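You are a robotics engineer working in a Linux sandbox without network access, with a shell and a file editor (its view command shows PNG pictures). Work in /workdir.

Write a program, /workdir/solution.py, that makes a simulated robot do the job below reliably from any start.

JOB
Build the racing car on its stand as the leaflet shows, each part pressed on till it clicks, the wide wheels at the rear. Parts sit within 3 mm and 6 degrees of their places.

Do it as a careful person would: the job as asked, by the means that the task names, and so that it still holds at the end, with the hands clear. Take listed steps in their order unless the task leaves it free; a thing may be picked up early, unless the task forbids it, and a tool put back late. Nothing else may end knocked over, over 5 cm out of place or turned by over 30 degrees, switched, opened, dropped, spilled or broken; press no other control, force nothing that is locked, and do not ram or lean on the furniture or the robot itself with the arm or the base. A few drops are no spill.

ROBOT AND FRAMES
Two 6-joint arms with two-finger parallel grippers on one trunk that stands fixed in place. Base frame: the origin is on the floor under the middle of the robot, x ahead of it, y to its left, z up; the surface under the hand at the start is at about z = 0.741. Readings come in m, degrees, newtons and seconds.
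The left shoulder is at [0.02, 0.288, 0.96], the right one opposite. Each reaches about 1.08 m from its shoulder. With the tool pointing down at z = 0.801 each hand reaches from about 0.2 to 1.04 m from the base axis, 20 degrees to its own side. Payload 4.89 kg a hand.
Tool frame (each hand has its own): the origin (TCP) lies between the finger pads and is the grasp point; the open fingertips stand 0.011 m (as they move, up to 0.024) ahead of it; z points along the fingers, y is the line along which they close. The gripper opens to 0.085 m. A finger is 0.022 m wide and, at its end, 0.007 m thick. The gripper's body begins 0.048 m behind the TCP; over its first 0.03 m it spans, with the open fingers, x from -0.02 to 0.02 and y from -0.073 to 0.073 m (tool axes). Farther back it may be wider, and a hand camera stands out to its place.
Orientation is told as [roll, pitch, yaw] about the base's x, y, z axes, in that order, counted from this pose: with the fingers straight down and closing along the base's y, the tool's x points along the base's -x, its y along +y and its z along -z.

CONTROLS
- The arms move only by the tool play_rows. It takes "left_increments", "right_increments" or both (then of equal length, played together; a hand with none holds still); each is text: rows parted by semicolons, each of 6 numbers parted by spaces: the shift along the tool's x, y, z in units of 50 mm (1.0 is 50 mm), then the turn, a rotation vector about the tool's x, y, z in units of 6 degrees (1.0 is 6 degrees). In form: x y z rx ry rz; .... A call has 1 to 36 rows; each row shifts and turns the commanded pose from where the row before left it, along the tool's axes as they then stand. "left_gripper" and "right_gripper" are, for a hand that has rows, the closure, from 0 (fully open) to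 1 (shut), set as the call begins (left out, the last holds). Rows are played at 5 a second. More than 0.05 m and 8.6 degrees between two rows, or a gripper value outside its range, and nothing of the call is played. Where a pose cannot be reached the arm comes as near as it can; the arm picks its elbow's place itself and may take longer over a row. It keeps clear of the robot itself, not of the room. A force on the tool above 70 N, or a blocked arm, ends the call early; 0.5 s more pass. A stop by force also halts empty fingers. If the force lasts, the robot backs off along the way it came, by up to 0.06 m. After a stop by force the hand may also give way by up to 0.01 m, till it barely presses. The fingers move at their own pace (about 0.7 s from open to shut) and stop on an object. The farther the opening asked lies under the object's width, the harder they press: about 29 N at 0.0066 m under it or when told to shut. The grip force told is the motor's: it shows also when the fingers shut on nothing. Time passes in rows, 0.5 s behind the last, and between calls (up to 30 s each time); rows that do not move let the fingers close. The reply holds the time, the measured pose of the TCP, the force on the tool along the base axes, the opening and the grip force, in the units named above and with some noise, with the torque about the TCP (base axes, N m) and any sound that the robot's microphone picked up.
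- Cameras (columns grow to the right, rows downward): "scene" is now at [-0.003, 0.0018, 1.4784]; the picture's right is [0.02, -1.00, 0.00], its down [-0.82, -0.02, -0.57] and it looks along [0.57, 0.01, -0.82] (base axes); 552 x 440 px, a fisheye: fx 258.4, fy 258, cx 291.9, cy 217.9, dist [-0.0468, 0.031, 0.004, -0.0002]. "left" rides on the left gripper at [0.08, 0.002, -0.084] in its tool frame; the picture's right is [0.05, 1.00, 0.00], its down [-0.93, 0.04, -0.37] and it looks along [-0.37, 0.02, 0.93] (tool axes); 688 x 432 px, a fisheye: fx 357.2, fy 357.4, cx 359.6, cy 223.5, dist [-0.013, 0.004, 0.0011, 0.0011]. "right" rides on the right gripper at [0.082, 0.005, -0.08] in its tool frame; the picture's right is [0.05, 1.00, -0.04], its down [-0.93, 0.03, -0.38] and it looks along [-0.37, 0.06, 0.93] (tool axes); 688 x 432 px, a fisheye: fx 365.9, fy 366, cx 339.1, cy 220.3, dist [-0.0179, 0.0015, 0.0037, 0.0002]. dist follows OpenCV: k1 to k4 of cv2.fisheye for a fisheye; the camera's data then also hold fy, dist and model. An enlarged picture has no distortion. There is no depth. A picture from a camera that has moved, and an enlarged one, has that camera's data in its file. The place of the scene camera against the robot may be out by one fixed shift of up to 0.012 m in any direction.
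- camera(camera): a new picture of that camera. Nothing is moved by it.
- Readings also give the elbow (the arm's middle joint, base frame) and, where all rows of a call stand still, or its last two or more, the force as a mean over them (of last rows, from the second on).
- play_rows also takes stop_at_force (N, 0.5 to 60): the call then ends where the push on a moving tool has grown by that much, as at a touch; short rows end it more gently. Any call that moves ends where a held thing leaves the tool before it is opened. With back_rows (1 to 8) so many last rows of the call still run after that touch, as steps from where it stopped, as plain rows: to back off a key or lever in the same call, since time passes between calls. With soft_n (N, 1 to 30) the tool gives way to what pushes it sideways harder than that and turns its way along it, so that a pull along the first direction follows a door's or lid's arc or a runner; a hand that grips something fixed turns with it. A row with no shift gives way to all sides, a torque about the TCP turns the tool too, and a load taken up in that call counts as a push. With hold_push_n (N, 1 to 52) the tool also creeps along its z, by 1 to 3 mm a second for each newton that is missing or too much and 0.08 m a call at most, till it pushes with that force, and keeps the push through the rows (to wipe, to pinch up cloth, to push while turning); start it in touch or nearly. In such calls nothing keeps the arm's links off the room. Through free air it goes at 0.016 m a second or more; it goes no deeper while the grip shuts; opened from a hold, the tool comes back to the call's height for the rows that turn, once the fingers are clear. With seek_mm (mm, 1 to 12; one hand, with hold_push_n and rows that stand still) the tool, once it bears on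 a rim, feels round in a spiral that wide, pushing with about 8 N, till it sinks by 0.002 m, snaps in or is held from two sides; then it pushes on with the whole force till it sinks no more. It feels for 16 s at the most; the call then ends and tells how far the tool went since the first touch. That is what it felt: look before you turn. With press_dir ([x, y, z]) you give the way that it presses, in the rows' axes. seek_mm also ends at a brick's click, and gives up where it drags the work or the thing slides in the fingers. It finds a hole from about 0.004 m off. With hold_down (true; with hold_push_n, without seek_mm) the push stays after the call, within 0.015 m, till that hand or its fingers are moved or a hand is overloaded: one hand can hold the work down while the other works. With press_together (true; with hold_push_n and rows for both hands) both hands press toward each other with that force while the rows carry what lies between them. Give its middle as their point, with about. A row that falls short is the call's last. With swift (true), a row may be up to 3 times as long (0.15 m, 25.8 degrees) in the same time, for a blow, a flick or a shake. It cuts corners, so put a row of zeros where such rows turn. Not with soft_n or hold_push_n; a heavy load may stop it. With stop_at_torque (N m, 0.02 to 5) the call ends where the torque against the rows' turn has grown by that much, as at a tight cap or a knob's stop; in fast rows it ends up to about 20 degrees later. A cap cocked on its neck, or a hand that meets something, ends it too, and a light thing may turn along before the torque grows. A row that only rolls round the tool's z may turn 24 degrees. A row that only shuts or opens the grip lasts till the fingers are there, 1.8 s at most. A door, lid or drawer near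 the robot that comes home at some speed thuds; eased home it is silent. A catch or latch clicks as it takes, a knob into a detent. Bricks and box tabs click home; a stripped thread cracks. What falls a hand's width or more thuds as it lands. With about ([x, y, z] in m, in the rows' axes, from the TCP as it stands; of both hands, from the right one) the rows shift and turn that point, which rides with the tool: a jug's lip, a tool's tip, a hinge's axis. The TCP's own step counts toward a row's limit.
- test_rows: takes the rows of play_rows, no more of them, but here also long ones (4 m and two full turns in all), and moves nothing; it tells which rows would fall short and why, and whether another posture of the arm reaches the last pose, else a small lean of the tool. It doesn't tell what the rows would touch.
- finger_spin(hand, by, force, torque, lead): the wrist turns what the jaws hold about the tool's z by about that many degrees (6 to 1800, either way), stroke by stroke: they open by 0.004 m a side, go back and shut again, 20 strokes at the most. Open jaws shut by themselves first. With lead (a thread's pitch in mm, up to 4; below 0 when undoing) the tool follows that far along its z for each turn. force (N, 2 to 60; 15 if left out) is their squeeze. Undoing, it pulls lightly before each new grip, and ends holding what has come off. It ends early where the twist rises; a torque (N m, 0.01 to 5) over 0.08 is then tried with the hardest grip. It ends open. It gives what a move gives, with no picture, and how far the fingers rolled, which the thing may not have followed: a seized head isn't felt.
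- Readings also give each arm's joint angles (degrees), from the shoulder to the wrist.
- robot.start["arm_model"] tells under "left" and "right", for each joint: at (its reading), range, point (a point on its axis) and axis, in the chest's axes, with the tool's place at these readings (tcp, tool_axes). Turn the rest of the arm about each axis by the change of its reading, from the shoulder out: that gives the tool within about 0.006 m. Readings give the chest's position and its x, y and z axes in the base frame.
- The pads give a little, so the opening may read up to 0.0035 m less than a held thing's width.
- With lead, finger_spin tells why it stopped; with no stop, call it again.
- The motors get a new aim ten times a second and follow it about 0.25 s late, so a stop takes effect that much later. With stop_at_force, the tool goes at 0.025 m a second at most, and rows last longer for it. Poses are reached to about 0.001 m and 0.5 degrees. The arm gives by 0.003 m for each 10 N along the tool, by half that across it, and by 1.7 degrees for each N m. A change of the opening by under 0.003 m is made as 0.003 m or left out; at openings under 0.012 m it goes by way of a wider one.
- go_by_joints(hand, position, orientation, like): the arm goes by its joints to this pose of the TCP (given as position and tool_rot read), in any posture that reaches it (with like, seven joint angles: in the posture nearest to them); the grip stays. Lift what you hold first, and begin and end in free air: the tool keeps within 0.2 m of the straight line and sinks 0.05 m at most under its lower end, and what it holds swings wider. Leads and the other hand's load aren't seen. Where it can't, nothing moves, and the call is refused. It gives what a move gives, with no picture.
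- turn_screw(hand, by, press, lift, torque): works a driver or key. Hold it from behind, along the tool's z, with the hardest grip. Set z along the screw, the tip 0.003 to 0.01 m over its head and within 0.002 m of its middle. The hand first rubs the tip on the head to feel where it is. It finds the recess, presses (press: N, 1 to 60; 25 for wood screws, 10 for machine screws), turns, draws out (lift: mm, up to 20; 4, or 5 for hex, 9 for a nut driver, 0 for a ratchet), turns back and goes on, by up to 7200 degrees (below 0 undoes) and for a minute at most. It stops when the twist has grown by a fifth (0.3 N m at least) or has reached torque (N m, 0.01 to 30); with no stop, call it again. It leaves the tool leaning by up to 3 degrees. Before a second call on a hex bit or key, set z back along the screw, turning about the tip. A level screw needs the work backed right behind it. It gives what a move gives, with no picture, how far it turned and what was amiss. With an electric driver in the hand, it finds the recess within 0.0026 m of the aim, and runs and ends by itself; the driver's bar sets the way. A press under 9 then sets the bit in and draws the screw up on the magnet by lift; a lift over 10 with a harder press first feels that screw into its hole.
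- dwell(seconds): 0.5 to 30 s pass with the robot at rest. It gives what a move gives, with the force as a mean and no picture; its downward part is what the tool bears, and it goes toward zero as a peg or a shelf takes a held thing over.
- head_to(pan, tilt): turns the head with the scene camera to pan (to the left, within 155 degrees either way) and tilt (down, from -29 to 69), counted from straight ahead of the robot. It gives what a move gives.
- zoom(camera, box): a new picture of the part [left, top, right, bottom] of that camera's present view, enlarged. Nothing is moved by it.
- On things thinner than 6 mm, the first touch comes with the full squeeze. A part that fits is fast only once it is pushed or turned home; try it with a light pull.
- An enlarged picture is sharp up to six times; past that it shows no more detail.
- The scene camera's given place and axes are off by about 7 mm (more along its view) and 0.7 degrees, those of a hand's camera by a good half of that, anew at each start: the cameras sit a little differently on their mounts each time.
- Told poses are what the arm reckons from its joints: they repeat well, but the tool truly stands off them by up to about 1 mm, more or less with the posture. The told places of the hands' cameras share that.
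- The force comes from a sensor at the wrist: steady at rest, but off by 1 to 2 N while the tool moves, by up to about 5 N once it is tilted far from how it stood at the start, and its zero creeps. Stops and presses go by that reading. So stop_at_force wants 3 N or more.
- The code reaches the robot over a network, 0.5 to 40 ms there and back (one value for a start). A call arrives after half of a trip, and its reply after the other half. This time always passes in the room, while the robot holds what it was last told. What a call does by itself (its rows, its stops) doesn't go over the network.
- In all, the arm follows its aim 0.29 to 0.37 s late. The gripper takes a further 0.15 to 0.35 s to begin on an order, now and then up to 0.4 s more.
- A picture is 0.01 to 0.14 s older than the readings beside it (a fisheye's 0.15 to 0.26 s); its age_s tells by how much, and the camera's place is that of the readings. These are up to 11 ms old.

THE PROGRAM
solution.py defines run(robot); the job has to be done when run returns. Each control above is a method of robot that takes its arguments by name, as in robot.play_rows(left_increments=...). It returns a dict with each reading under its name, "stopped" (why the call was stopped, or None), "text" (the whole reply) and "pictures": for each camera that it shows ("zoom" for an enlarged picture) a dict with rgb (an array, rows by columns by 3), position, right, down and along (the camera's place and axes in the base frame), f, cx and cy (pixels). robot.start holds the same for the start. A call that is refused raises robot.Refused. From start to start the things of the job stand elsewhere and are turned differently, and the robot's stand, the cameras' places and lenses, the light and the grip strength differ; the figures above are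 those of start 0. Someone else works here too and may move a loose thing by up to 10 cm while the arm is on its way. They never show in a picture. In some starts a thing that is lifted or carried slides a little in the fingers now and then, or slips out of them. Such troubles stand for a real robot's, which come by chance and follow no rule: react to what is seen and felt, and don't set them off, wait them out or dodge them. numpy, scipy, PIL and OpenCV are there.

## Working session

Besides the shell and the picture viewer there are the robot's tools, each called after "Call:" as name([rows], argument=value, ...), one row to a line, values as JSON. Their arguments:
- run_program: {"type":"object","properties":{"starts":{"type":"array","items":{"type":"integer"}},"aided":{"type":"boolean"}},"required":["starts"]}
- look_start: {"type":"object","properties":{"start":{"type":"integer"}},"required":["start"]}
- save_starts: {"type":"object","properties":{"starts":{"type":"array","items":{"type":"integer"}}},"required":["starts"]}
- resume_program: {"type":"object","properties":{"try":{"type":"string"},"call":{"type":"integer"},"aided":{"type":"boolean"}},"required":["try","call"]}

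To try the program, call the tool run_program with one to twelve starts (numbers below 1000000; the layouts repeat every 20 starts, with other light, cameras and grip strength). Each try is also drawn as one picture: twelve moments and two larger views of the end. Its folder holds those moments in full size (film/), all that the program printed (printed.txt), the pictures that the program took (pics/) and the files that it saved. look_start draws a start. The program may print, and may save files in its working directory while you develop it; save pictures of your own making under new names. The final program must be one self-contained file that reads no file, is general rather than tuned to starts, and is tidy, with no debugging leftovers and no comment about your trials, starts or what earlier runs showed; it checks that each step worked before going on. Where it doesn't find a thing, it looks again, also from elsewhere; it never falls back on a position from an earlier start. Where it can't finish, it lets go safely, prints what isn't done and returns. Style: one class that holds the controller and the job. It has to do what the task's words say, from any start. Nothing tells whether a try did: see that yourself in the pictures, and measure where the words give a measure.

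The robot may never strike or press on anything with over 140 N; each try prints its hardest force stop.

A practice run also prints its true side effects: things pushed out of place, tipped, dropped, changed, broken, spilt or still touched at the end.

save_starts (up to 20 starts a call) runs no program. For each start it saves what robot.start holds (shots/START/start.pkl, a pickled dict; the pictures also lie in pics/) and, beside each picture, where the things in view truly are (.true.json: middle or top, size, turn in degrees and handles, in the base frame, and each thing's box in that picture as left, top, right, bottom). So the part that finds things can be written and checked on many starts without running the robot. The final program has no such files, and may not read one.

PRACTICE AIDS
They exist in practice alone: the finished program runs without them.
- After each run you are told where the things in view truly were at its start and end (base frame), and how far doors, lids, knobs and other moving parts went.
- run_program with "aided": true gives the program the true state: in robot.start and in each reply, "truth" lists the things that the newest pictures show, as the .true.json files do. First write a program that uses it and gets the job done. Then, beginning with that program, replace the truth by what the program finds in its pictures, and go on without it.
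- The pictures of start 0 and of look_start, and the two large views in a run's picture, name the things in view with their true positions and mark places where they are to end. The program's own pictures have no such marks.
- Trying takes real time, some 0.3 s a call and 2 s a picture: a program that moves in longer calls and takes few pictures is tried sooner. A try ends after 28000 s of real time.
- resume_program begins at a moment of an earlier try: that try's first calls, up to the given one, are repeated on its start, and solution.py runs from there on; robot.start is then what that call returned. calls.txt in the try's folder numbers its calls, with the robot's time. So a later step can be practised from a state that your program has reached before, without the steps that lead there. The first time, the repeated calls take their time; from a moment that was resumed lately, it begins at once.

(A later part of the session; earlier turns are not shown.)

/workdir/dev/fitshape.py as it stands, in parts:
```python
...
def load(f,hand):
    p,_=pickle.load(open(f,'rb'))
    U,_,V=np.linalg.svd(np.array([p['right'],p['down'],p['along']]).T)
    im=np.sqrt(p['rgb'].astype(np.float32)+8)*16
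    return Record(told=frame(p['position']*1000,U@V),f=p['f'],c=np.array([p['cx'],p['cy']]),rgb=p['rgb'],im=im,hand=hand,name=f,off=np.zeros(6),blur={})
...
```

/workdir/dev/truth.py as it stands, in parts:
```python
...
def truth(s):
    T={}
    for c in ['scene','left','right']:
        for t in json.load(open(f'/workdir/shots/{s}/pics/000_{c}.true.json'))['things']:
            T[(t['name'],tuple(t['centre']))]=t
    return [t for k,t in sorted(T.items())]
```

```bash
cd /workdir; cat dev/mini.py; cat dev/pm.py; cat dev/fitshape.py; cat dev/truth.py; cat dev/mont.py; cat dev/base.py
```

```text
import pickle
class Mini:
    def __init__(s,robot):
        s.robot=robot; s.state=robot.start; s.mount={}; s.lens=robot.start['pictures']
        for h in SIDE: s.mount[h]=inv(s.tool(h))@s.told(s.lens[h])
    def told(s,p):
        U,_,V=np.linalg.svd(np.array([p['right'],p['down'],p['along']]).T); return frame(np.array(p['position'])*1000,U@V)
    def tool(s,h): return frame(np.array(s.state[h+'_position'])*1000,Rotation.from_euler('xyz',s.state[h+'_tool_rot'],degrees=True).as_matrix()@TOOL_DOWN)
    def play(s,h,poses,opening=None,rest=0,start=None,**k):
        poses=[s.tool(h) if start is None else start]+list(poses); poses+=poses[-1:]*rest
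        rows=[step_of(inv(a)@b)/([50]*3+[6*DEG]*3) for a,b in zip(poses,poses[1:])]
        for i in range(0,len(rows),36):
            a={h+'_increments':'; '.join(' '.join('%.5f'%x for x in r) for r in rows[i:i+36])}
            if opening is not None: a[h+'_gripper']=float(1-opening/85)
            s.state=s.robot.play_rows(**a,**k)
            if s.state['stopped']: print('STOP',s.state['stopped']); break
        return s.state
    def move(s,h,T,**k): return s.play(h,between(h,s.tool(h),T),**k)
    def zoom(s,h,P,rad,name):
        p=s.lens[h]; c=carry(inv(s.tool(h)@s.mount[h]),P); r=np.hypot(*c[:2])+1e-9; th=np.arctan2(r,c[2])
        u=np.array([p['cx'],p['cy']])+p['f']*th*c[:2]/r; w=p['f']*np.arctan(rad/norm(c))
        o=s.robot.zoom(camera=h,box=[int(x) for x in(max(0,u[0]-w),max(0,u[1]-w),min(688,u[0]+w),min(432,u[1]+w))])
        pickle.dump((o['pictures']['zoom'],{k:v for k,v in s.state.items() if k!='pictures'}),open(name+'.pkl','wb'))
    def aim(s,h,P,az,el,dist,roll):
        d=np.cos(el*DEG)*heading(az*DEG)-np.sin(el*DEG)*Z
        T=rolled(h,P-d*dist,d,roll*DEG)
        C=frame(P-d*dist,np.array([T[:3,1],-T[:3,0],T[:3,2]]).T)
        return C@inv(s.mount[h])
# parametric models for measuring
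import sys; sys.path.insert(0,'/workdir/src')
from a_geom import *

def peg(p,x,y,z,paint='grey'): return lathed(paint,np.array([x,y,z]),Z,[(2.4,0),(2.4,5.8),(1.3,7)])
def chassis(p):
    d=p('deck',36); t=p('under',30)
    out=[(p('x0',-144),p('y0',16)),(p('x1',-130),p('y1',20.3)),(p('x2',-95),p('y2',24.8)),(p('x3',-52),p('y3',27)),(p('x4',100),p('y4',27)),(p('x5',145),p('y5',17))]
    S=[mirrored('grey',[(x,y,z) for x,y in out for z in (t,d)])]
    S+=[box('brown',(p('sx0',-107),p('sx1',126)),p('sy',28),(p('sz0',1),p('sz1',14)),2)]
    S+=[box('grey',(p('tx0',-98),p('tx1',-66)),p('ty',12),(d-1,p('tz',48)),2.5)]
    for s in(-1,1):
        S+=[box('green',(p('wx0',-47),p('wx1',36)),(s*p('wy0',23),s*p('wy1',27)),(p('wz0',30),p('wz1',58)),1)]
        for n,x in(('f',-84),('r',106)):
            x=p('hx'+n,x); h=p('hw',8); hz=p('hz'+n,42)
            S+=[box('black',(x-h,x+h),(s*p('hy0',39),s*p('hy1',54)),(hz-p('hh',8),hz+p('hh',8)),0.4)]
            S+=[lathed('black',np.array([x,s*p('hy1',54),p('holez'+n,42)]),s*Y,[(p('ringr',3.4),-0.1),(p('ringr',3.4),0.1)],16)]
        for n,x,y in(('rad',-114,7),('nose',-54,14),('dash',-39,11),('hoop',44,13)):
            S+=[peg(p,p('x'+n,x),s*p('y'+n,y),d)]
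    for n,x in(('s0',0),('s1',24),('e0',63),('e1',91),('g0',112),('g1',134)): S+=[peg(p,p('x'+n,x),0,d)]
    return S
def radiator(p):
    S=[box('copper',p('x',6),p('y',13),(0,p('z0',8)),0.3),box('copper',p('x1',6),p('y1',13),(8,p('z1',15)),1.0)]
    return S
def seat(p):
    return [box('tan',p('x',22),p('y',20),(0,p('z0',8)),0.3),box('tan',(p('cx0',-22),p('cx1',20)),p('cy',20),(p('cz0',8),p('cz1',12)),1.5),
      mirrored('tan',[(p('b0',10),p('by',18),10),(p('b1',20),p('by',18),10),(p('b2',15),p('by2',18),p('bz',42)),(p('b3',20),p('by2',18),p('bz',42))],2)]
def dashboard(p):
    S=[box('black',p('x',7),p('y',21),(0,p('z0',8)),0.3),mirrored('black',[(x,y,z) for x in(p('px0',-6.5),p('px1',3.5)) for y,z in((p('py0',20.5),8.5),(p('py1',20.5),p('pz1',25.5)),(p('py2',12),p('pz2',32.5)))],0.5)]
    c=np.array([p('wx',13),0,p('wz',21)]); R=ring(c,X,p('wR',11.1),16)
    S+=rods('red',np.vstack([R,R[:1]]),p('wr',1.4))
    for y,z,r in((0,p('d0z',26),p('d0r',4)),(p('d1y',11),p('d1z',26),p('d1r',3)),(-p('d1y',11),p('d1z',26),p('d1r',3))):
        S+=[lathed('grey',np.array([p('px1',3)+.5,y,z]),X,[(r,-.1),(r,.2)],16)]
    return S
def hoop(p):
    S=[box('steel',p('x',6.5),p('y',22),(0,p('z0',10)),0.5),box('steel',p('px',6),p('py',17),(6,p('pz',44)),1)]
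    h=[(0,p('t0',18),8),(0,p('t1',17),p('t1z',45)),(0,p('t2',9),p('t2z',60))]
    return S+rods('steel',h+[(0,0,p('t3z',62))]+[(x,-y,z) for x,y,z in h[::-1]],p('tr',2.3))
def engine(p):
    top=p('top',28)
    S=[box('grey',p('x',23),p('y',15),(0,p('z0',8)),0.3),mirrored('grey',[(s*(p('vx',23)-.5),y-.5,z) for s in(-1,1) for y,z in((p('vy0',15),p('vz0',8.5)),(p('vy1',23),p('vz1',22)),(p('vy2',23),top-.5))],0.5)]
    for s in(-1,1):
        S+=[box('red',p('cx',22),(s*p('cy0',13),s*p('cy1',23)),(p('cz0',28),p('cz1',32.5)),1.2),peg(p,s*p('pegx',11),0,top)]
    return S
def intake(p):
    S=[box('gold',p('x',20),p('y',11.5),(0,p('z0',8)),0.3),box('gold',p('x1',20),p('y1',11.5),(p('z0',8),p('z1',15)),0.3)]
    for i in range(4):
        for s in(-1,1):
            c=np.array([(i-1.5)*p('sx',10),s*p('sy',6),0])
            S+=[lathed('gold',c,Z,[(2.4,13),(2.4,20)],seen=0.3),lathed('gold',c,Z,[(2.4,19),(p('r1',4),p('h1',24)-.3),(p('r1',4),p('h1',24))],16)]
    return S
def gearbox(p):
    top=p('top',20)
    return [box('slate',p('x',21),p('y',14),(0,p('z0',8)),0.3),box('slate',p('x1',21),p('y1',14),(p('z0b',8),top),p('r',1.5)),box('slate',(p('bx0',-21),p('bx1',-11)),p('by',14),(p('bz0',19),p('bz1',28)),p('br',3)),peg(p,p('p0',-1),0,top,'slate'),peg(p,p('p1',13),0,top,'slate')]
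def wing(p):
    S=[box('black',p('x',15),p('y',13),(0,p('z0',8)),0.3),mirrored('black',[(p('q0',-9),p('qy',3.5),7),(p('q1',5),p('qy',3.5),7),(p('q2',-9),p('qy',3.5),36),(p('q3',6),p('qy',3.5),36)],.5)]
    S+=[mirrored('yellow',[(p('w0',-13),43.5,p('w0a',35)),(p('w0',-13),43.5,p('w0b',41)),(p('w1',16),43.5,p('w1a',35)),(p('w1',16),43.5,p('w1b',42))],1)]
    for s in(-1,1): S+=[solid('green',[(x,s*y,z) for y in(44,46) for x,z in((p('e0',-15.4),p('e0a',32)),(p('e0',-15),p('e0b',43)),(p('e1',19.6),p('e1a',32)),(p('e1',20),p('e1b',48)),(p('e2',8),p('e2b',48)))])]
    return S
def nose(p):
    pts=[]; st=[]
    for i,(x,w,h) in enumerate(((-90,16,16),(-76,20.3,20.3),(-41,24.8,25),(6,27,28))):
        w=p('w%d'%i,w); h=p('h%d'%i,h); e=p('e',6)/10
        a=np.linspace(0,np.pi/2,9); pts+=[(x,w*max(np.cos(t),0)**e,h*np.sin(t)**e) for t in a]
        k=p('stripe',3.8)/10; zz=h*(1-k**(2/e))**(e/2)
        st+=[(x,k*w,zz+.1),(x,k*w,zz-.5),(x,0,h+.1),(x,k*w/2,h+.05)]
    return [mirrored('green',pts),mirrored('yellow',st)]
def wing(p):
    S=[box('black',p('x',14),p('y',13),(0,p('z0',8)),0.3),mirrored('black',[(p('q0',-6),p('qy',3),7),(p('q1',6),p('qy',3),7),(p('q2',-6),p('qy',3),36),(p('q3',6),p('qy',3),36)],1)]
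    S+=[mirrored('yellow',[(p('w0',-15),43.5,p('w0a',35)),(p('w0',-15),43.5,p('w0b',41)),(p('w1',15),43.5,p('w1a',36)),(p('w1',15),43.5,p('w1b',42))],1)]
    for s in(-1,1): S+=[solid('green',[(x,s*y,z) for y in(p('ey0',44),p('ey1',46)) for x,z in((p('e0',-17),p('e0a',32)),(p('e0',-17),p('e0b',43)),(p('e1',18),p('e1a',32)),(p('e1',18),p('e1b',48)),(p('e2',7),p('e2b',48)))])]
    for k,x in(('h0',-7),('h1',7)): S+=[lathed('black',np.array([p(k,x),0,0]),Z,[(p('hr',3.1),-.05),(p('hr',3.1),.1)],16,seen=5)]
    return S
nose0=nose
def nose(p):
    S=nose0(p)
    S+=[lathed('black',np.array([p('hx',0),s*14,8]),Z,[(p('hr',2.6),-.05),(p('hr',2.6),.1)],16,seen=5) for s in(-1,1)]
    return S
def finger(p,w=85):
    tip=np.sqrt(57.5**2-(w/2-5.7)**2)-33+p('dz',0); S=[]
    for s in(-1,1):
        r=p('r',4); a=np.linspace(0,np.pi/2,5); prof=[(p('x',11)-r+r*np.cos(t),tip-r+r*np.sin(t)) for t in a]+[(p('x',11),tip-p('len',37.5))]
        for y0,y1 in((p('y0',0),p('y1',1.3)),(p('y1',1.3),p('y2',6.5))):
            S+=[solid('black',[(k*x,s*(w/2+y),z) for x,z in prof for k in(-1,1) for y in(y0,y1)])]
        S+=[solid('black',[(k*p('bx',7),s*(w/2+y),tip-z) for k in(-1,1) for y,z in((6,p('b0',6.3)),(p('by0',12),p('b0',6.3)),(p('by1',13.5),p('b1',11)),(p('by1',13.5),37),(6,37))])]
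    return S
from pm import *
import pm,pickle,glob,os,json
from scipy.spatial import cKDTree
PRI=[1]*3+[3e5]*3
S0=0.274/0.289
def load(f,hand):
    p,_=pickle.load(open(f,'rb'))
    U,_,V=np.linalg.svd(np.array([p['right'],p['down'],p['along']]).T)
    im=np.sqrt(p['rgb'].astype(np.float32)+8)*16
    return Record(told=frame(p['position']*1000,U@V),f=p['f'],c=np.array([p['cx'],p['cy']]),rgb=p['rgb'],im=im,hand=hand,name=f,off=np.zeros(6),blur={})
def proj(v,P): return v.c+v.f*P[:,:2]/P[:,2:]
def measure(v,C,T,m,reach):
    M=inv(C)@T; eye=inv(M)[:3,3]
    rows,P,w=contour(m,eye); k=~hidden(m,P,eye,m.owner[rows]); Q=carry(M,P); u=proj(v,Q)
    k&=(u>4).all(1)&(u<v.rgb.shape[0]-5).all(1)
    rows,P,w,Q,u=rows[k],P[k],w[k],Q[k],u[k]
    if len(u)<5: return None
    t=unit(proj(v,Q+m.tangent[rows]@M[:3,:3].T*.1)-u); n=np.c_[-t[:,1],t[:,0]]
    px=v.f/Q[:,2].mean(); st=max(0.7,reach*px/8); sg=round(max(0.9,st*0.8),1)
    if sg not in v.blur: v.blur={sg:cv2.GaussianBlur(v.im,(0,0),sg)}
    s=np.arange(-14,15)*st
    g=(u[:,None]+s[None,:,None]*n[:,None]).astype(np.float32)
    pr=sum(cv2.remap(v.blur[sg],g+(a*t[:,None]).astype(np.float32),None,cv2.INTER_LINEAR,borderMode=cv2.BORDER_REPLICATE) for a in np.array([-.5,0,.5])*px)/3
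    G=norm(pr[:,2:]-pr[:,:-2],axis=2)/st*max(sg,1.3); s=s[2:-2]
    a,b,c=G[:,:-2],G[:,1:-1],G[:,2:]
    sc=((b>=a)&(b>c))*b/(b+12)*np.exp(-.5*(s/max(reach*px,2))**2)
    j=sc.argmax(1); i=np.arange(len(j)); a,b,c=a[i,j],b[i,j],c[i,j]
    d=(s[j]+st*np.clip(.5*(a-c)/(a-2*b+c-1e-9),-1,1))*Q[:,2]/v.f
    w=w*(sc[i,j]>0)*b**2/(b**2+8**2)/(1+(d/max(.12,reach*.4))**2)
    N=np.c_[n,-(n*Q[:,:2]).sum(1)/Q[:,2]]
    return Record(rows=rows,P=P,Q=Q,N=N,No=N@M[:3,:3],d=d,w=w,u=u)
class Par:
    def __init__(s,v=None): s.v=dict(v or {}); s.init={}
    def __call__(s,n,x): s.init.setdefault(n,x); return s.v.setdefault(n,x)
def up(yaw): return turn(Z*yaw*DEG)
g=lambda n:sorted(glob.glob('/workdir/runs/007_start3/%s?.pkl'%n))
OBJ={'chassis':([.618,-.026,.771],up(95-180),'right',g('chassis_r')),
'radiator':([.601,.37,.749],up(95)@turn(-Y*90*DEG),'left',g('radiator_l')),
'seat':([.696,.386,.764],up(-98),'left',g('seat_l')),
'dashboard':([.501,.407,.753],up(-49)@turn(-Y*90*DEG),'left',g('dashboard_l')),
'hoop':([.574,.342,.774],up(23),'left',g('hoop_l')),
'nose':([.669,.295,.756],up(-105),'left',g('cowl_l')),
'engine':([.741,.034,.76],up(-75),'right',g('engine_r')),
'intake':([.607,-.289,.754],up(22),'right',g('block_r')),
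'gearbox':([.777,-.223,.756],up(174),'right',g('gearbox_r')),
'wing':([.779,-.311,.759],up(167)@turn(-Y*85*DEG),'right',g('wing_r'))}
def state():
    if os.path.exists('state.pkl'): return pickle.load(open('state.pkl','rb'))
    return dict(D={'left':np.eye(4),'right':np.eye(4)},T={},par={},off={})
def setup(st,n):
    c,R,h,fs=OBJ[n]; p=Par(st['par'].get(n)); m=shape(getattr(pm,n)(p),S0,1.0)
    if n not in st['T']: st['T'][n]=frame(np.array(c)*1000)@R@frame(-m.middle)
    V=[load(f,h) for f in fs]
    for v in V: v.off=st['off'].setdefault(v.name,np.zeros(6))
    return p,m,V
def cam(st,v): return v.told@st['D'][v.hand]@nudge(v.off)
def calib(st,names,h,reaches):
    O={n:setup(st,n) for n in names}
    for reach in reaches:
        K=6+6*len(names); H=np.diag([1/25]*3+[1e4]*3+([.1]*3+[100]*3)*len(names)); g=np.zeros(K); e=[]
        for i,n in enumerate(names):
            p,m,V=O[n]
            for v in V:
                v.off[:]=0; r=measure(v,cam(st,v),st['T'][n],m,reach)
                if r is None: continue
                J=np.zeros((len(r.d),K)); J[:,:6]=-np.c_[r.N,np.cross(r.Q,r.N)]; J[:,6+6*i:12+6*i]=np.c_[r.No,np.cross(r.P,r.No)]
                H+=J.T@(J*r.w[:,None]); g+=J.T@(r.w*r.d); e.append(np.median(abs(r.d)))
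        if reach>2.5: H[6:,6:]+=np.diag(([1e3]*3+[1e7]*3)*len(names)); H[3:6,3:6]+=np.eye(3)*1e9
        x=np.linalg.solve(H,g); st['D'][h]=st['D'][h]@nudge(x[:6])
        for i,n in enumerate(names): st['T'][n]=st['T'][n]@nudge(x[6+6*i:12+6*i])
    print(h,np.round(step_of(st['D'][h])*[1,1,1,57,57,57],2),np.round(np.mean(e),3))
def fit(st,n,reaches):
    p,m,V=setup(st,n); fn=getattr(pm,n); keys=list(p.init)
    for reach in reaches:
        m=shape(fn(p),S0,1.0); key=lambda m:np.c_[m.at,abs(m.tangent)*3,(m.first+m.second)*3,m.owner*10]
        dP=[];dr=[]
        for k in keys:
            q=Par(p.v); q.v[k]+=.02; m2=shape(fn(q),S0,1.0); dist,j=cKDTree(key(m2)).query(key(m))
            d=m2.at[j]-m.at; d-=m2.tangent[j]*(d*m2.tangent[j]).sum(1)[:,None]; ok=norm(d,axis=1)<.12
            dP.append(d*ok[:,None]/.02); dr.append((m2.rounding[j]-m.rounding)*ok/.02)
        dP=np.array(dP); dr=np.array(dr)
        for it in range(5):
            nk=len(keys); K=6+nk+6*len(V); H=np.diag([.1]*3+[100]*3+[.3]*nk+(PRI)*len(V)); g=np.zeros(K); e=[]
            g[6:6+nk]=[.1*(p.init[k]-p.v[k]) for k in keys]
            if it<4: H[6:6+nk,6:6+nk]+=np.eye(nk)*1e9
            for i,v in enumerate(V):
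                sl=slice(6+nk+6*i,12+nk+6*i); g[sl]-=np.array(PRI)*v.off
                r=measure(v,cam(st,v),st['T'][n],m,reach)
                if r is None: continue
                J=np.zeros((len(r.d),K)); J[:,sl]=-np.c_[r.N,np.cross(r.Q,r.N)]; J[:,:6]=np.c_[r.No,np.cross(r.P,r.No)]
                J[:,6:6+nk]=np.einsum('knd,nd->nk',dP[:,r.rows],r.No)+dr[:,r.rows].T*(unit(r.P-m.at[r.rows])*r.No).sum(1)[:,None]
                H+=J.T@(J*r.w[:,None]); g+=J.T@(r.w*r.d); e.append(np.median(abs(r.d)))
            x=np.linalg.solve(H,g); st['T'][n]=st['T'][n]@nudge(x[:6])
            for i,v in enumerate(V): v.off+=x[6+nk+6*i:12+nk+6*i]
        for k,dx in zip(keys,x[6:]): p.v[k]+=np.clip(dx*1.3,-2,2)
    st['par'][n]=p.v
    print(n,'res %.3f'%np.mean(e),' '.join('%s=%.2f'%(k,p.v[k]) for k in keys),flush=True)
def draw(st,n,idx=None,size=400):
    p,m,V=setup(st,n); out=[]
    for v in (V if idx is None else [V[i] for i in idx]):
        r=measure(v,cam(st,v),st['T'][n],m,.5); im=(255*(v.rgb[:,:,::-1]/255.)**.7).astype(np.uint8)
        lo,hi=r.u.min(0),r.u.max(0); k=size/((hi-lo).max()*1.12); A=np.c_[-np.eye(2)*k,size/2+k*(lo+hi)/2]
        im=cv2.warpAffine(im,A,(size,size),flags=cv2.INTER_LINEAR)
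        for u,d in zip(r.u@A[:,:2].T+A[:,2],r.d): cv2.circle(im,tuple(np.round(u*16).astype(int)),12,(0,255,0) if abs(d)<.2 else (255,0,255),-1,cv2.LINE_AA,4)
        out.append(im)
    return out
def save(st): pickle.dump(st,open('state.pkl','wb'))
import json
def truth(s):
    T={}
    for c in ['scene','left','right']:
        for t in json.load(open(f'/workdir/shots/{s}/pics/000_{c}.true.json'))['things']:
            T[(t['name'],tuple(t['centre']))]=t
    return [t for k,t in sorted(T.items())]
#!/usr/bin/env python3
import sys,cv2,numpy as np
# mont.py cols size [flip] files...
cols,size=int(sys.argv[1]),int(sys.argv[2]); fs=sys.argv[3:]
flip=fs[0]=='flip'
if flip: fs=fs[1:]
ims=[]
for f in fs:
    a=cv2.imread(f)
    if a is None: a=np.zeros((size,size,3),np.uint8)
    if flip: a=a[::-1,::-1]
    a=cv2.resize(a,(size,int(round(size*a.shape[0]/a.shape[1]))),interpolation=cv2.INTER_AREA).copy()
    cv2.putText(a,f.split('/')[-1][:-4],(3,14),0,0.5,(0,255,255),1); ims.append(a)
H=max(i.shape[0] for i in ims)
ims=[np.vstack([i,np.zeros((H-i.shape[0],size,3),np.uint8)]) for i in ims]
while len(ims)%cols: ims.append(np.zeros_like(ims[0]))
cv2.imwrite('/workdir/pics/m.png',np.vstack([np.hstack(ims[i:i+cols]) for i in range(0,len(ims),cols)]))
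import numpy as np, cv2, pickle
from scipy.spatial.transform import Rotation as Rot
R0=np.diag([-1.,1.,-1.])
def unit(v): v=np.asarray(v,float); return v/np.linalg.norm(v)
def rpy2R(r): return Rot.from_euler('xyz',r,degrees=True).as_matrix()@R0
def R2rpy(R): return Rot.from_matrix(R@R0.T).as_euler('xyz',degrees=True)
class Ctl:
    def __init__(s,robot):
        s.r=robot; s.last=robot.start; s.n=0
        s.cam={}
        s.cmd={h:s.pose(h) for h in('left','right')}
        for h in ('left','right'):
            p=robot.start['pictures'].get(h) or robot.camera(camera=h)['pictures'][h]
            P,R=s.pose(h)
            s.cam[h]=(R.T@(np.array(p['position'])-P), R.T@np.array([p['right'],p['down'],p['along']]).T, p['f'],p['cx'],p['cy'])
    def pose(s,h): return np.array(s.last[h+'_position']),rpy2R(s.last[h+'_tool_rot'])
    def rows(s,h,P,R,step=0.045,ang=8):
        P0,Ra=s.pose(h)
        rv=Rot.from_matrix(Ra.T@R).as_rotvec()
        n=int(max(1,np.ceil(np.linalg.norm(P-P0)/step),np.ceil(np.degrees(np.linalg.norm(rv))/ang)))
        out=[]
        for i in range(n):
            Ri=Ra@Rot.from_rotvec(rv*i/n).as_matrix()
            out.append(np.r_[Ri.T@(P-P0)/n/0.05,np.degrees(rv)/n/6])
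        return out
    def play(s,h,rows,grip=None,**k):
        for i in range(0,len(rows),36):
            a={h+'_increments':'; '.join(' '.join('%.5f'%x for x in r) for r in rows[i:i+36])}
            if grip is not None: a[h+'_gripper']=grip
            s.last=s.r.play_rows(**a,**k)
            if s.last['stopped']: print('STOP',s.last['stopped']); break
        return s.last
    def move(s,h,P,R=None,grip=None,step=0.045,**k):
        if R is None: R=s.pose(h)[1]
        return s.play(h,s.rows(h,np.array(P,float),R,step),grip,**k)
    def lookpose(s,h,target,dirn,down,dist):
        z=unit(dirn); x=unit(np.cross(down,z)); y=np.cross(z,x)
        Rc=np.array([x,y,z]).T
        t,Rt=s.cam[h][:2]
        R=Rc@Rt.T
        return np.array(target)-z*dist-R@t,R
    def snap(s,c,name,box=None):
        o=s.r.camera(camera=c) if box is None else s.r.zoom(camera=c,box=[int(b) for b in box])
        p=o['pictures'][c if box is None else 'zoom']
        cv2.imwrite(name+'.png',p['rgb'][:,:,::-1])
        pickle.dump((p,{k:v for k,v in o.items() if k!='pictures'}),open(name+'.pkl','wb'))
        return p
def project(p,X):
    X=np.atleast_2d(X)-p['position']
    c=X@np.array([p['right'],p['down'],p['along']]).T
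    if p.get('model')=='fisheye':
        r=np.hypot(c[:,0],c[:,1]); th=np.arctan2(r,c[:,2]); k=p['dist']
        td=th*(1+k[0]*th**2+k[1]*th**4+k[2]*th**6+k[3]*th**8)/np.maximum(r,1e-12)
        return np.c_[p['cx']+p['f']*c[:,0]*td,p['cy']+p['fy']*c[:,1]*td]
    return np.c_[p['cx']+p['f']*c[:,0]/c[:,2],p['cy']+p['f']*c[:,1]/c[:,2]]
def campic(c,h):
    P,R=c.pose(h); t,Rt=c.cam[h][:2]; M=R@Rt
    p=dict(c.r.start['pictures'][h]); p.update(position=P+R@t,right=M[:,0],down=M[:,1],along=M[:,2]); return p
def zoomat(c,h,name,X,rad):
    p=campic(c,h); u=project(p,X)[0]; d=np.linalg.norm(X-p['position']); w=p['f']*rad/d
    return c.snap(h,name,[max(0,u[0]-w),max(0,u[1]-w),min(687,u[0]+w),min(431,u[1]+w)])
```

View /workdir/start0/pics/000_scene.png

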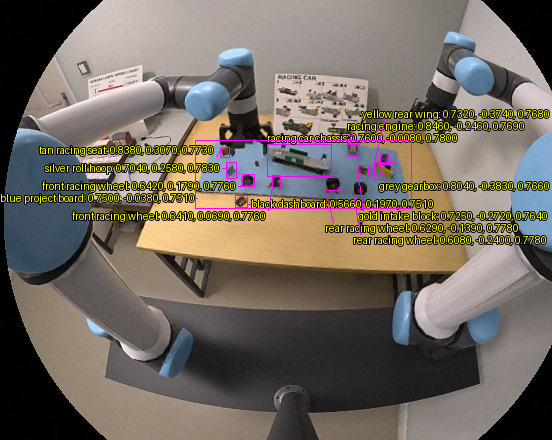

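View /workdir/start0/pics/000_left.png

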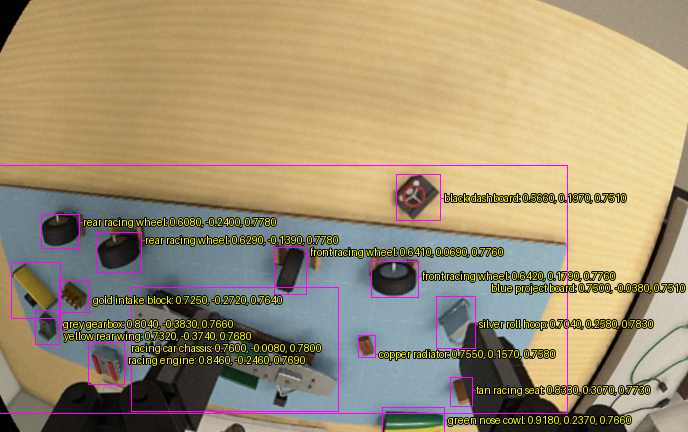

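```bash
cd /workdir; cat solution.py | tail -50; cd dev; python3 -c "
from truth import *
for t in truth(0): print(t)
"; cat ../shots/0/pics/000_left.true.json | head -c 1500; cat ../shots/0/pics/000_left.json
```

```text
    def play(s,h,poses,opening=None,rest=0,start=None,**k):
        poses=[s.tool(h) if start is None else start]+list(poses); poses+=poses[-1:]*rest
        rows=[step_of(inv(a)@b)/([50]*3+[6*DEG]*3) for a,b in zip(poses,poses[1:])]
        for i in range(0,len(rows),36):
            a={h+'_increments':'; '.join(' '.join('%.5f'%x for x in r) for r in rows[i:i+36])}
            if opening is not None: a[h+'_gripper']=float(1-opening/85)
            s.state=s.robot.play_rows(**a,**k)
            if s.state['stopped']: print('STOP',s.state['stopped']); break
        return s.state
    def move(s,h,T,**k): return s.play(h,between(h,s.tool(h),T),**k)
    def zoom(s,h,P,rad,name):
        p=s.lens[h]; c=carry(inv(s.tool(h)@s.mount[h]),P); r=np.hypot(*c[:2])+1e-9; th=np.arctan2(r,c[2])
        u=np.array([p['cx'],p['cy']])+p['f']*th*c[:2]/r; w=p['f']*np.arctan(rad/norm(c))
        o=s.robot.zoom(camera=h,box=[int(x) for x in(max(0,u[0]-w),max(0,u[1]-w),min(688,u[0]+w),min(432,u[1]+w))])
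        pickle.dump((o['pictures']['zoom'],{k:v for k,v in s.state.items() if k!='pictures'}),open(name+'.pkl','wb'))
    def aim(s,h,P,az,el,dist,roll):
        d=np.cos(el*DEG)*heading(az*DEG)-np.sin(el*DEG)*Z
        T=rolled(h,P-d*dist,d,roll*DEG)
        C=frame(P-d*dist,np.array([T[:3,1],-T[:3,0],T[:3,2]]).T)
        return C@inv(s.mount[h])
def run(robot):
    c=Mini(robot)
    T={}
    for t in robot.start['truth']: T.setdefault(t['name'].split()[-1],t)
    park={h:frame([420,SIDE[h]*430,1080],TOOL_DOWN) for h in SIDE}
    c.move('left',park['left'])
    for h,names in (('right',['chassis','engine','block','gearbox','wing']),('left',['chassis','radiator','cowl','seat','dashboard','hoop'])):
        for k,(az,el) in enumerate([(0,88),(0,20),(60,25),(120,45),(180,50),(-120,45),(-60,25)]):
            for n in names:
                P=np.array(T[n]['centre'])*1000
                for roll in (0,60,-60,120,-120,160,-160):
                    G=c.aim(h,P,az-SIDE[h]*10,el,300 if el<30 else 240,roll)
                    if posture(h,G).fine and G[2,3]>860: break
                else: print('skip',n,k); continue
                S=c.tool(h); A=S.copy(); A[2,3]=max(930,A[2,3]); B=G.copy(); B[2,3]=max(930,B[2,3])
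                c.play(h,between(h,S,A)+between(h,A,B)+between(h,B,G),rest=3)
                print(n,k,np.round(step_of(inv(G)@c.tool(h))*[1,1,1,57,57,57],1),round(posture(h,G).roll/DEG),round(posture(h,G).bend/DEG),c.state[h+'_joint angles'])
                c.zoom(h,P,norm(T[n]['size'])*520+8,'%s_%s%d'%(n,h[0],k))
        c.move(h,frame([650,SIDE[h]*300,1000],TOOL_DOWN))
        for w in (85,60,40,20):
            c.play(h,[],opening=w,rest=8); print(w,c.state[h+'_gripper_width'])
            c.zoom(h,carry(c.tool(h),Z*5),w/2+25,'own_%s%d'%(h[0],w))
        c.move(h,park[h],opening=85)
    h='left'; C=frame(np.array(T['chassis']['centre'])*1000)@turn(Z*T['chassis']['yaw']*DEG)
    G=C@frame([0,0,100],TOOL_DOWN); c.move(h,G,opening=0); G=C@frame([0,0,42],TOOL_DOWN); c.move(h,G)
    for i in range(14):
        o=c.play(h,[c.tool(h)@frame([0,8 if i==0 else 1,0])],rest=2)
        print(i,np.round(carry(inv(C),c.tool(h)[:3,3]),1),o['left_ft_force'],[(t['centre'],t['tilt']) for t in o['truth'] if 'chassis' in t['name']])
    for i in range(3): o=c.play(h,[],rest=3); print(o['left_ft_force'],o['left_position'])
    c.move(h,C@frame([0,0,150],TOOL_DOWN))
{'name': 'black dashboard', 'centre': [0.566, 0.197, 0.751], 'size': [0.02, 0.039, 0.031], 'yaw': -129.0, 'tilt': 90, 'foot_top_z': [0.741, 0.761], 'box': [641, 165, 662, 192]}
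{'name': 'blue project board', 'centre': [0.75, -0.038, 0.751], 'size': [0.844, 0.329, 0.019], 'yaw': -94.0, 'tilt': 0, 'foot_top_z': [0.741, 0.76], 'box': [254, 135, 692, 374]}
{'name': 'copper radiator', 'centre': [0.755, 0.157, 0.758], 'size': [0.011, 0.024, 0.014], 'yaw': -70.0, 'tilt': 90, 'foot_top_z': [0.753, 0.764], 'box': [608, 268, 618, 285]}
{'name': 'front racing wheel', 'centre': [0.641, 0.069, 0.776], 'size': [0.046, 0.046, 0.027], 'yaw': 161.0, 'tilt': 90, 'foot_top_z': [0.753, 0.799], 'box': [595, 206, 621, 238]}
{'name': 'front racing wheel', 'centre': [0.642, 0.179, 0.776], 'size': [0.046, 0.046, 0.027], 'yaw': 96.0, 'tilt': 90, 'foot_top_z': [0.753, 0.799], 'box': [632, 215, 657, 235]}
{'name': 'gold intake block', 'centre': [0.725, -0.272, 0.764], 'size': [0.037, 0.021, 0.022], 'yaw': -121.0, 'tilt': 0, 'foot_top_z': [0.753, 0.775], 'box': [378, 252, 411, 283]}
{'name': 'green nose cowl', 'centre': [0.918, 0.237, 0.766], 'size': [0.089, 0.05, 0.026], 'yaw': -92.0, 'tilt': 0, 'foot_top_z': [0.753, 0.779], 'box': [589, 326, 626, 357]}
{'name': 'grey gearbox', 'centre': [0.804, -0.383, 0.766], 'size': [0.039, 0.026, 0.026], 'yaw': 155.0, 'tilt': 0, 'foot_top_z': [0.753, 0.779], 'box': [297, 299, 326, 334]}
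{'name': 'racing car chassis', 'centre': [0.76, -0.008, 0.78], 'size': [0.268, 0.1, 0.054], 'yaw': -111.0, 'tilt': 0, 'foot_top_z': [0.753, 0.807], 'box': [484, 241, 607, 343]}
{'name': 'racing engine', 'centre': [0.846, -0.246, 0.769], 'size': [0.043, 0.043, 0.032], 'yaw': 172.0, 'tilt': 0, 'foot_top_z': [0.753, 0.785], 'box': [385, 320, 422, 358]}
{'name': 'rear racing wheel', 'centre': [0.608, -0.24, 0.778], 'size': [0.052, 0.052, 0.033], 'yaw': 85.0, 'tilt': 90, 'foot_top_z': [0.753, 0.804], 'box': [411, 175, 456, 209]}
{'name': 'rear racing wheel', 'centre': [0.629, -0.139, 0.778], 'size': [0.052, 0.052, 0.033], 'yaw': 97.0, 'tilt': 90, 'foot_top_z': [0.753, 0.804], 'box': [483, 196, 522, 228]}
{'name': 'silver roll hoop', 'centre': [0.704, 0.258, 0.783], 'size': [0.012, 0.041, 0.06], 'yaw': 52.0, 'tilt': 0, 'foot_top_z': [0.753, 0.812], 'box': [643, 238, 673, 269]}
{'name': 'tan racing seat', 'centre': [0.838, 0.307, 0.773], 'size': [0.041, 0.037, 0.041], 'yaw': -155.0, 'tilt': 0, 'foot_top_z': [0.753, 0.794], 'box': [634, 292, 660, 317]}
{'name': 'yellow rear wing', 'centre': [0.732, -0.374, 0.768], 'size': [0.032, 0.085, 0.045], 'yaw': -42.0, 'tilt': 85, 'foot_top_z': [0.75, 0.786], 'box': [297, 240, 354, 296]}
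{"time_s": 0.0, "things": [{"name": "racing car chassis", "centre": [0.76, -0.008, 0.78], "size": [0.268, 0.1, 0.054], "yaw": -111.0, "tilt": 0, "foot_top_z": [0.753, 0.807], "box": [131, 287, 338, 411]}, {"name": "copper radiator", "centre": [0.755, 0.157, 0.758], "size": [0.011, 0.024, 0.014], "yaw": -70.0, "tilt": 90, "foot_top_z": [0.753, 0.764], "box": [358, 335, 375, 357]}, {"name": "green nose cowl", "centre": [0.918, 0.237, 0.766], "size": [0.089, 0.05, 0.026], "yaw": -92.0, "tilt": 0, "foot_top_z": [0.753, 0.779], "box": [382, 407, 444, 439]}, {"name": "tan racing seat", "centre": [0.838, 0.307, 0.773], "size": [0.041, 0.037, 0.041], "yaw": -155.0, "tilt": 0, "foot_top_z": [0.753, 0.794], "box": [450, 377, 472, 406]}, {"name": "black dashboard", "centre": [0.566, 0.197, 0.751], "size": [0.02, 0.039, 0.031], "yaw": -129.0, "tilt": 90, "foot_top_z": [0.741, 0.761], "box": [396, 174, 440, 220]}, {"name": "silver roll hoop", "centre": [0.704, 0.258, 0.783], "size": [0.012, 0.041, 0.06], "yaw": 52.0, "tilt": 0, "foot_top_z": [0.753, 0.812], "box": [436, 296, 475, 348]}, {"name": "racing engine", "centre": [0.846, -0.246, 0.769], "size": [0.043, 0.043, 0.032], "yaw": 172.0, "tilt": 0, "foot_top_z": [0.753, 0.785], "box": [88, 342, 124, 384]}, {"name": "gold intake block", "centre": [0.725, -0.272, 0.764], "size": [0.037, 0.021, 0.022], "yaw": -121.0, "tilt": 0, "foot_top_z": [0.753, 0.775], "box": [59, 280, 89, 312]}, {"name": "grey gearbox", "centre": [0.804, -0.383, 0.76{"position": [0.4637, 0.1342, 1.0936], "right": [-0.0487, 0.9988, 0.0013], "down": [0.9293, 0.0448, 0.3665], "along": [0.366, 0.0191, -0.9305], "f": 357.2, "cx": 359.6, "cy": 223.5, "fy": 357.4, "dist": [-0.013, 0.004, 0.0011, 0.0011], "model": "fisheye", "age_s": 0.238}
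```

```bash
cd /workdir; df -h . | tail -1; du -sh runs shots; ls runs/007_start3/pics | head -8; cat runs/007_start3/pics/$(ls runs/007_start3/pics | grep json | sed -n 5p); head -5 runs/007_start3/calls.txt | cut -c1-200; cd dev; python3 -c "
from truth import *
import pickle
for s in range(20):
    T=truth(s); st=pickle.load(open(f'/workdir/shots/{s}/start.pkl','rb'))
    b=[t for t in T if 'project' in t['name']]; c=[t for t in T if 'chassis' in t['name']]
    print(s,b[0]['centre'],b[0]['yaw'],c and (c[0]['centre'],c[0]['yaw']),st['left_position'],st['left_tool_rot'],st['right_position'],st['right_tool_rot'],st['head pan, tilt'] if 'head pan, tilt' in st else '',list(st['pictures']))
print(st.keys())
"
```

```text
/dev/vda        252G  2.1G   80G   3% /
532M	runs
141M	shots
000_left.json
000_left.png
000_right.json
000_right.png
000_scene.json
000_scene.png
004_zoom.json
004_zoom.png
{"position": [0.7319, 0.0322, 0.9999], "right": [0.5766, 0.8166, 0.0268], "down": [0.8162, -0.5771, 0.0281], "along": [0.0384, 0.0056, -0.9992], "f": 1822.4, "cx": 346.3, "cy": 348.3, "age_s": 0.188}1 2.1 s play_rows
2 5.5 s play_rows
3 5.5 s zoom
4 8.8 s play_rows
5 8.8 s zoom
0 [0.75, -0.038, 0.751] -94.0 ([0.76, -0.008, 0.78], -111.0) [0.5444, 0.133, 1.0083] [0.0, 0.0, 0.0] [0.5712, -0.383, 1.0998] [0.0, 0.0, 0.0] [1.2, 55.5] ['scene', 'right', 'left']
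1 [0.679, -0.198, 0.759] -99.0 ([0.685, -0.195, 0.788], -101.0) [0.558, 0.0518, 1.0977] [0.0, 0.0, 0.0] [0.461, -0.4322, 1.0243] [-0.1, 0.0, 0.0] [-12.1, 47.4] ['scene', 'right', 'left']Traceback (most recent call last):
  File "<string>", line 7, in <module>
    print(s,b[0]['centre'],b[0]['yaw'],c and (c[0]['centre'],c[0]['yaw']),st['left_position'],st['left_tool_rot'],st['right_position'],st['right_tool_rot'],st['head pan, tilt'] if 'head pan, tilt' in st else '',list(st['pictures']))
            ~^^^
IndexError: list index out of range
```

```bash
cd /workdir/dev; python3 -c "
from truth import *
import pickle
for s in range(20):
    T=truth(s)+truth(s+20); st=pickle.load(open(f'/workdir/shots/{s}/start.pkl','rb'))
    b=[t for t in T if 'project' in t['name']]; c=[t for t in T if 'chassis' in t['name']]
    print(s,b and (b[0]['centre'],b[0]['yaw']),c and (c[0]['centre'],c[0]['yaw']),st['left_position'],st['right_position'],st['head pan, tilt'])
print(st.keys())
"; python3 mont.py 4 400 $(for s in 1 2 3 4 5 6 7 8 9 10 11 12; do echo ../shots/$s/pics/000_scene.png; done)
```

```text
0 ([0.75, -0.038, 0.751], -94.0) ([0.76, -0.008, 0.78], -111.0) [0.5444, 0.133, 1.0083] [0.5712, -0.383, 1.0998] [1.2, 55.5]
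1 ([0.679, -0.198, 0.759], -99.0) ([0.685, -0.195, 0.788], -101.0) [0.558, 0.0518, 1.0977] [0.461, -0.4322, 1.0243] [-12.1, 47.4]
2 ([0.706, 0.034, 0.758], -80.0) ([0.685, 0.014, 0.789], -171.0) [0.5003, 0.2526, 1.1116] [0.6977, -0.3795, 1.014] [-8.0, 55.7]
3 ([0.631, 0.059, 0.741], -89.0) ([0.618, -0.026, 0.771], 95.0) [0.5353, 0.1679, 1.0508] [0.6822, -0.3417, 1.0694] [8.5, 48.6]
4 ([0.742, -0.12, 0.741], -103.0) ([0.762, -0.154, 0.772], 66.0) [0.5572, 0.063, 1.0531] [0.5342, -0.3724, 1.0594] [-5.2, 45.4]
5 ([0.73, -0.094, 0.751], -101.0) ([0.741, -0.094, 0.781], -117.0) [0.5528, 0.0928, 1.0353] [0.6208, -0.459, 1.0167] [-8.8, 45.0]
6 ([0.771, -0.173, 0.753], -99.0) ([0.774, -0.169, 0.783], -113.0) [0.5485, 0.1172, 1.0331] [0.4755, -0.4538, 1.0288] [-11.3, 42.3]
7 ([0.689, -0.031, 0.749], -92.0) ([0.728, 0.014, 0.779], 46.0) [0.6059, 0.2019, 1.0348] [0.638, -0.322, 1.0224] [11.1, 56.7]
8 ([0.701, -0.136, 0.747], -96.0) ([0.706, -0.134, 0.778], -102.0) [0.551, 0.101, 1.0569] [0.5931, -0.3731, 1.0101] [-19.7, 47.9]
9 ([0.786, -0.159, 0.742], -96.0) ([0.811, -0.16, 0.771], -103.0) [0.554, 0.0864, 1.0309] [0.5786, -0.5355, 1.0954] [-2.7, 50.9]
10 ([0.764, 0.054, 0.759], -79.0) ([0.764, 0.007, 0.788], 84.0) [0.5214, 0.2056, 1.0487] [0.5183, -0.2134, 1.0345] [5.0, 50.9]
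11 ([0.711, -0.125, 0.759], -96.0) ([0.706, -0.103, 0.789], 93.0) [0.5509, 0.1047, 1.1192] [0.6282, -0.5048, 1.1102] [-4.8, 54.4]
12 ([0.698, -0.054, 0.743], -96.0) ([0.725, -0.048, 0.772], -110.0) [0.6958, 0.2205, 1.0019] [0.5749, -0.3472, 1.0832] [16.1, 33.4]
13 ([0.673, -0.106, 0.751], -88.0) ([0.694, -0.069, 0.78], 62.0) [0.5451, 0.1317, 1.0387] [0.4925, -0.3535, 1.0627] [-0.7, 47.2]
14 ([0.705, -0.105, 0.754], -98.0) ([0.73, -0.107, 0.785], -89.0) [0.5551, 0.0811, 1.0321] [0.5457, -0.3822, 1.0961] [-8.6, 45.3]
15 ([0.797, -0.019, 0.751], -92.0) ([0.809, -0.025, 0.781], -89.0) [0.5319, 0.177, 1.012] [0.6073, -0.368, 1.0793] [7.0, 48.3]
16 ([0.782, 0.118, 0.755], -79.0) ([0.812, 0.054, 0.784], -90.0) [0.5697, 0.2196, 1.0788] [0.6017, -0.1982, 1.1143] [3.0, 43.4]
17 ([0.77, 0.013, 0.742], -78.0) ([0.772, 0.029, 0.771], -83.0) [0.656, 0.2417, 1.0593] [0.5538, -0.289, 0.9982] [-5.5, 22.0]
18 ([0.755, -0.158, 0.752], -105.0) ([0.758, -0.149, 0.782], -107.0) [0.5603, 0.0238, 1.0152] [0.5779, -0.3752, 1.0986] [-15.4, 44.2]
19 ([0.774, -0.11, 0.748], -100.0) ([0.781, -0.103, 0.777], -100.0) [0.5402, 0.1486, 1.0955] [0.5467, -0.374, 1.0391] [-16.5, 57.3]
dict_keys(['stopped', 'text', 'time', 'left_position', 'left_tool_rot', 'left_ft_force', 'left_torque', 'left_gripper_width', 'left_gripper_force', 'left_joint angles', 'left_elbow', 'right_position', 'right_tool_rot', 'right_ft_force', 'right_torque', 'right_gripper_width', 'right_gripper_force', 'right_joint angles', 'right_elbow', 'chest position', 'chest axes', 'head pan, tilt', 'pictures', 'arm_model'])
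```

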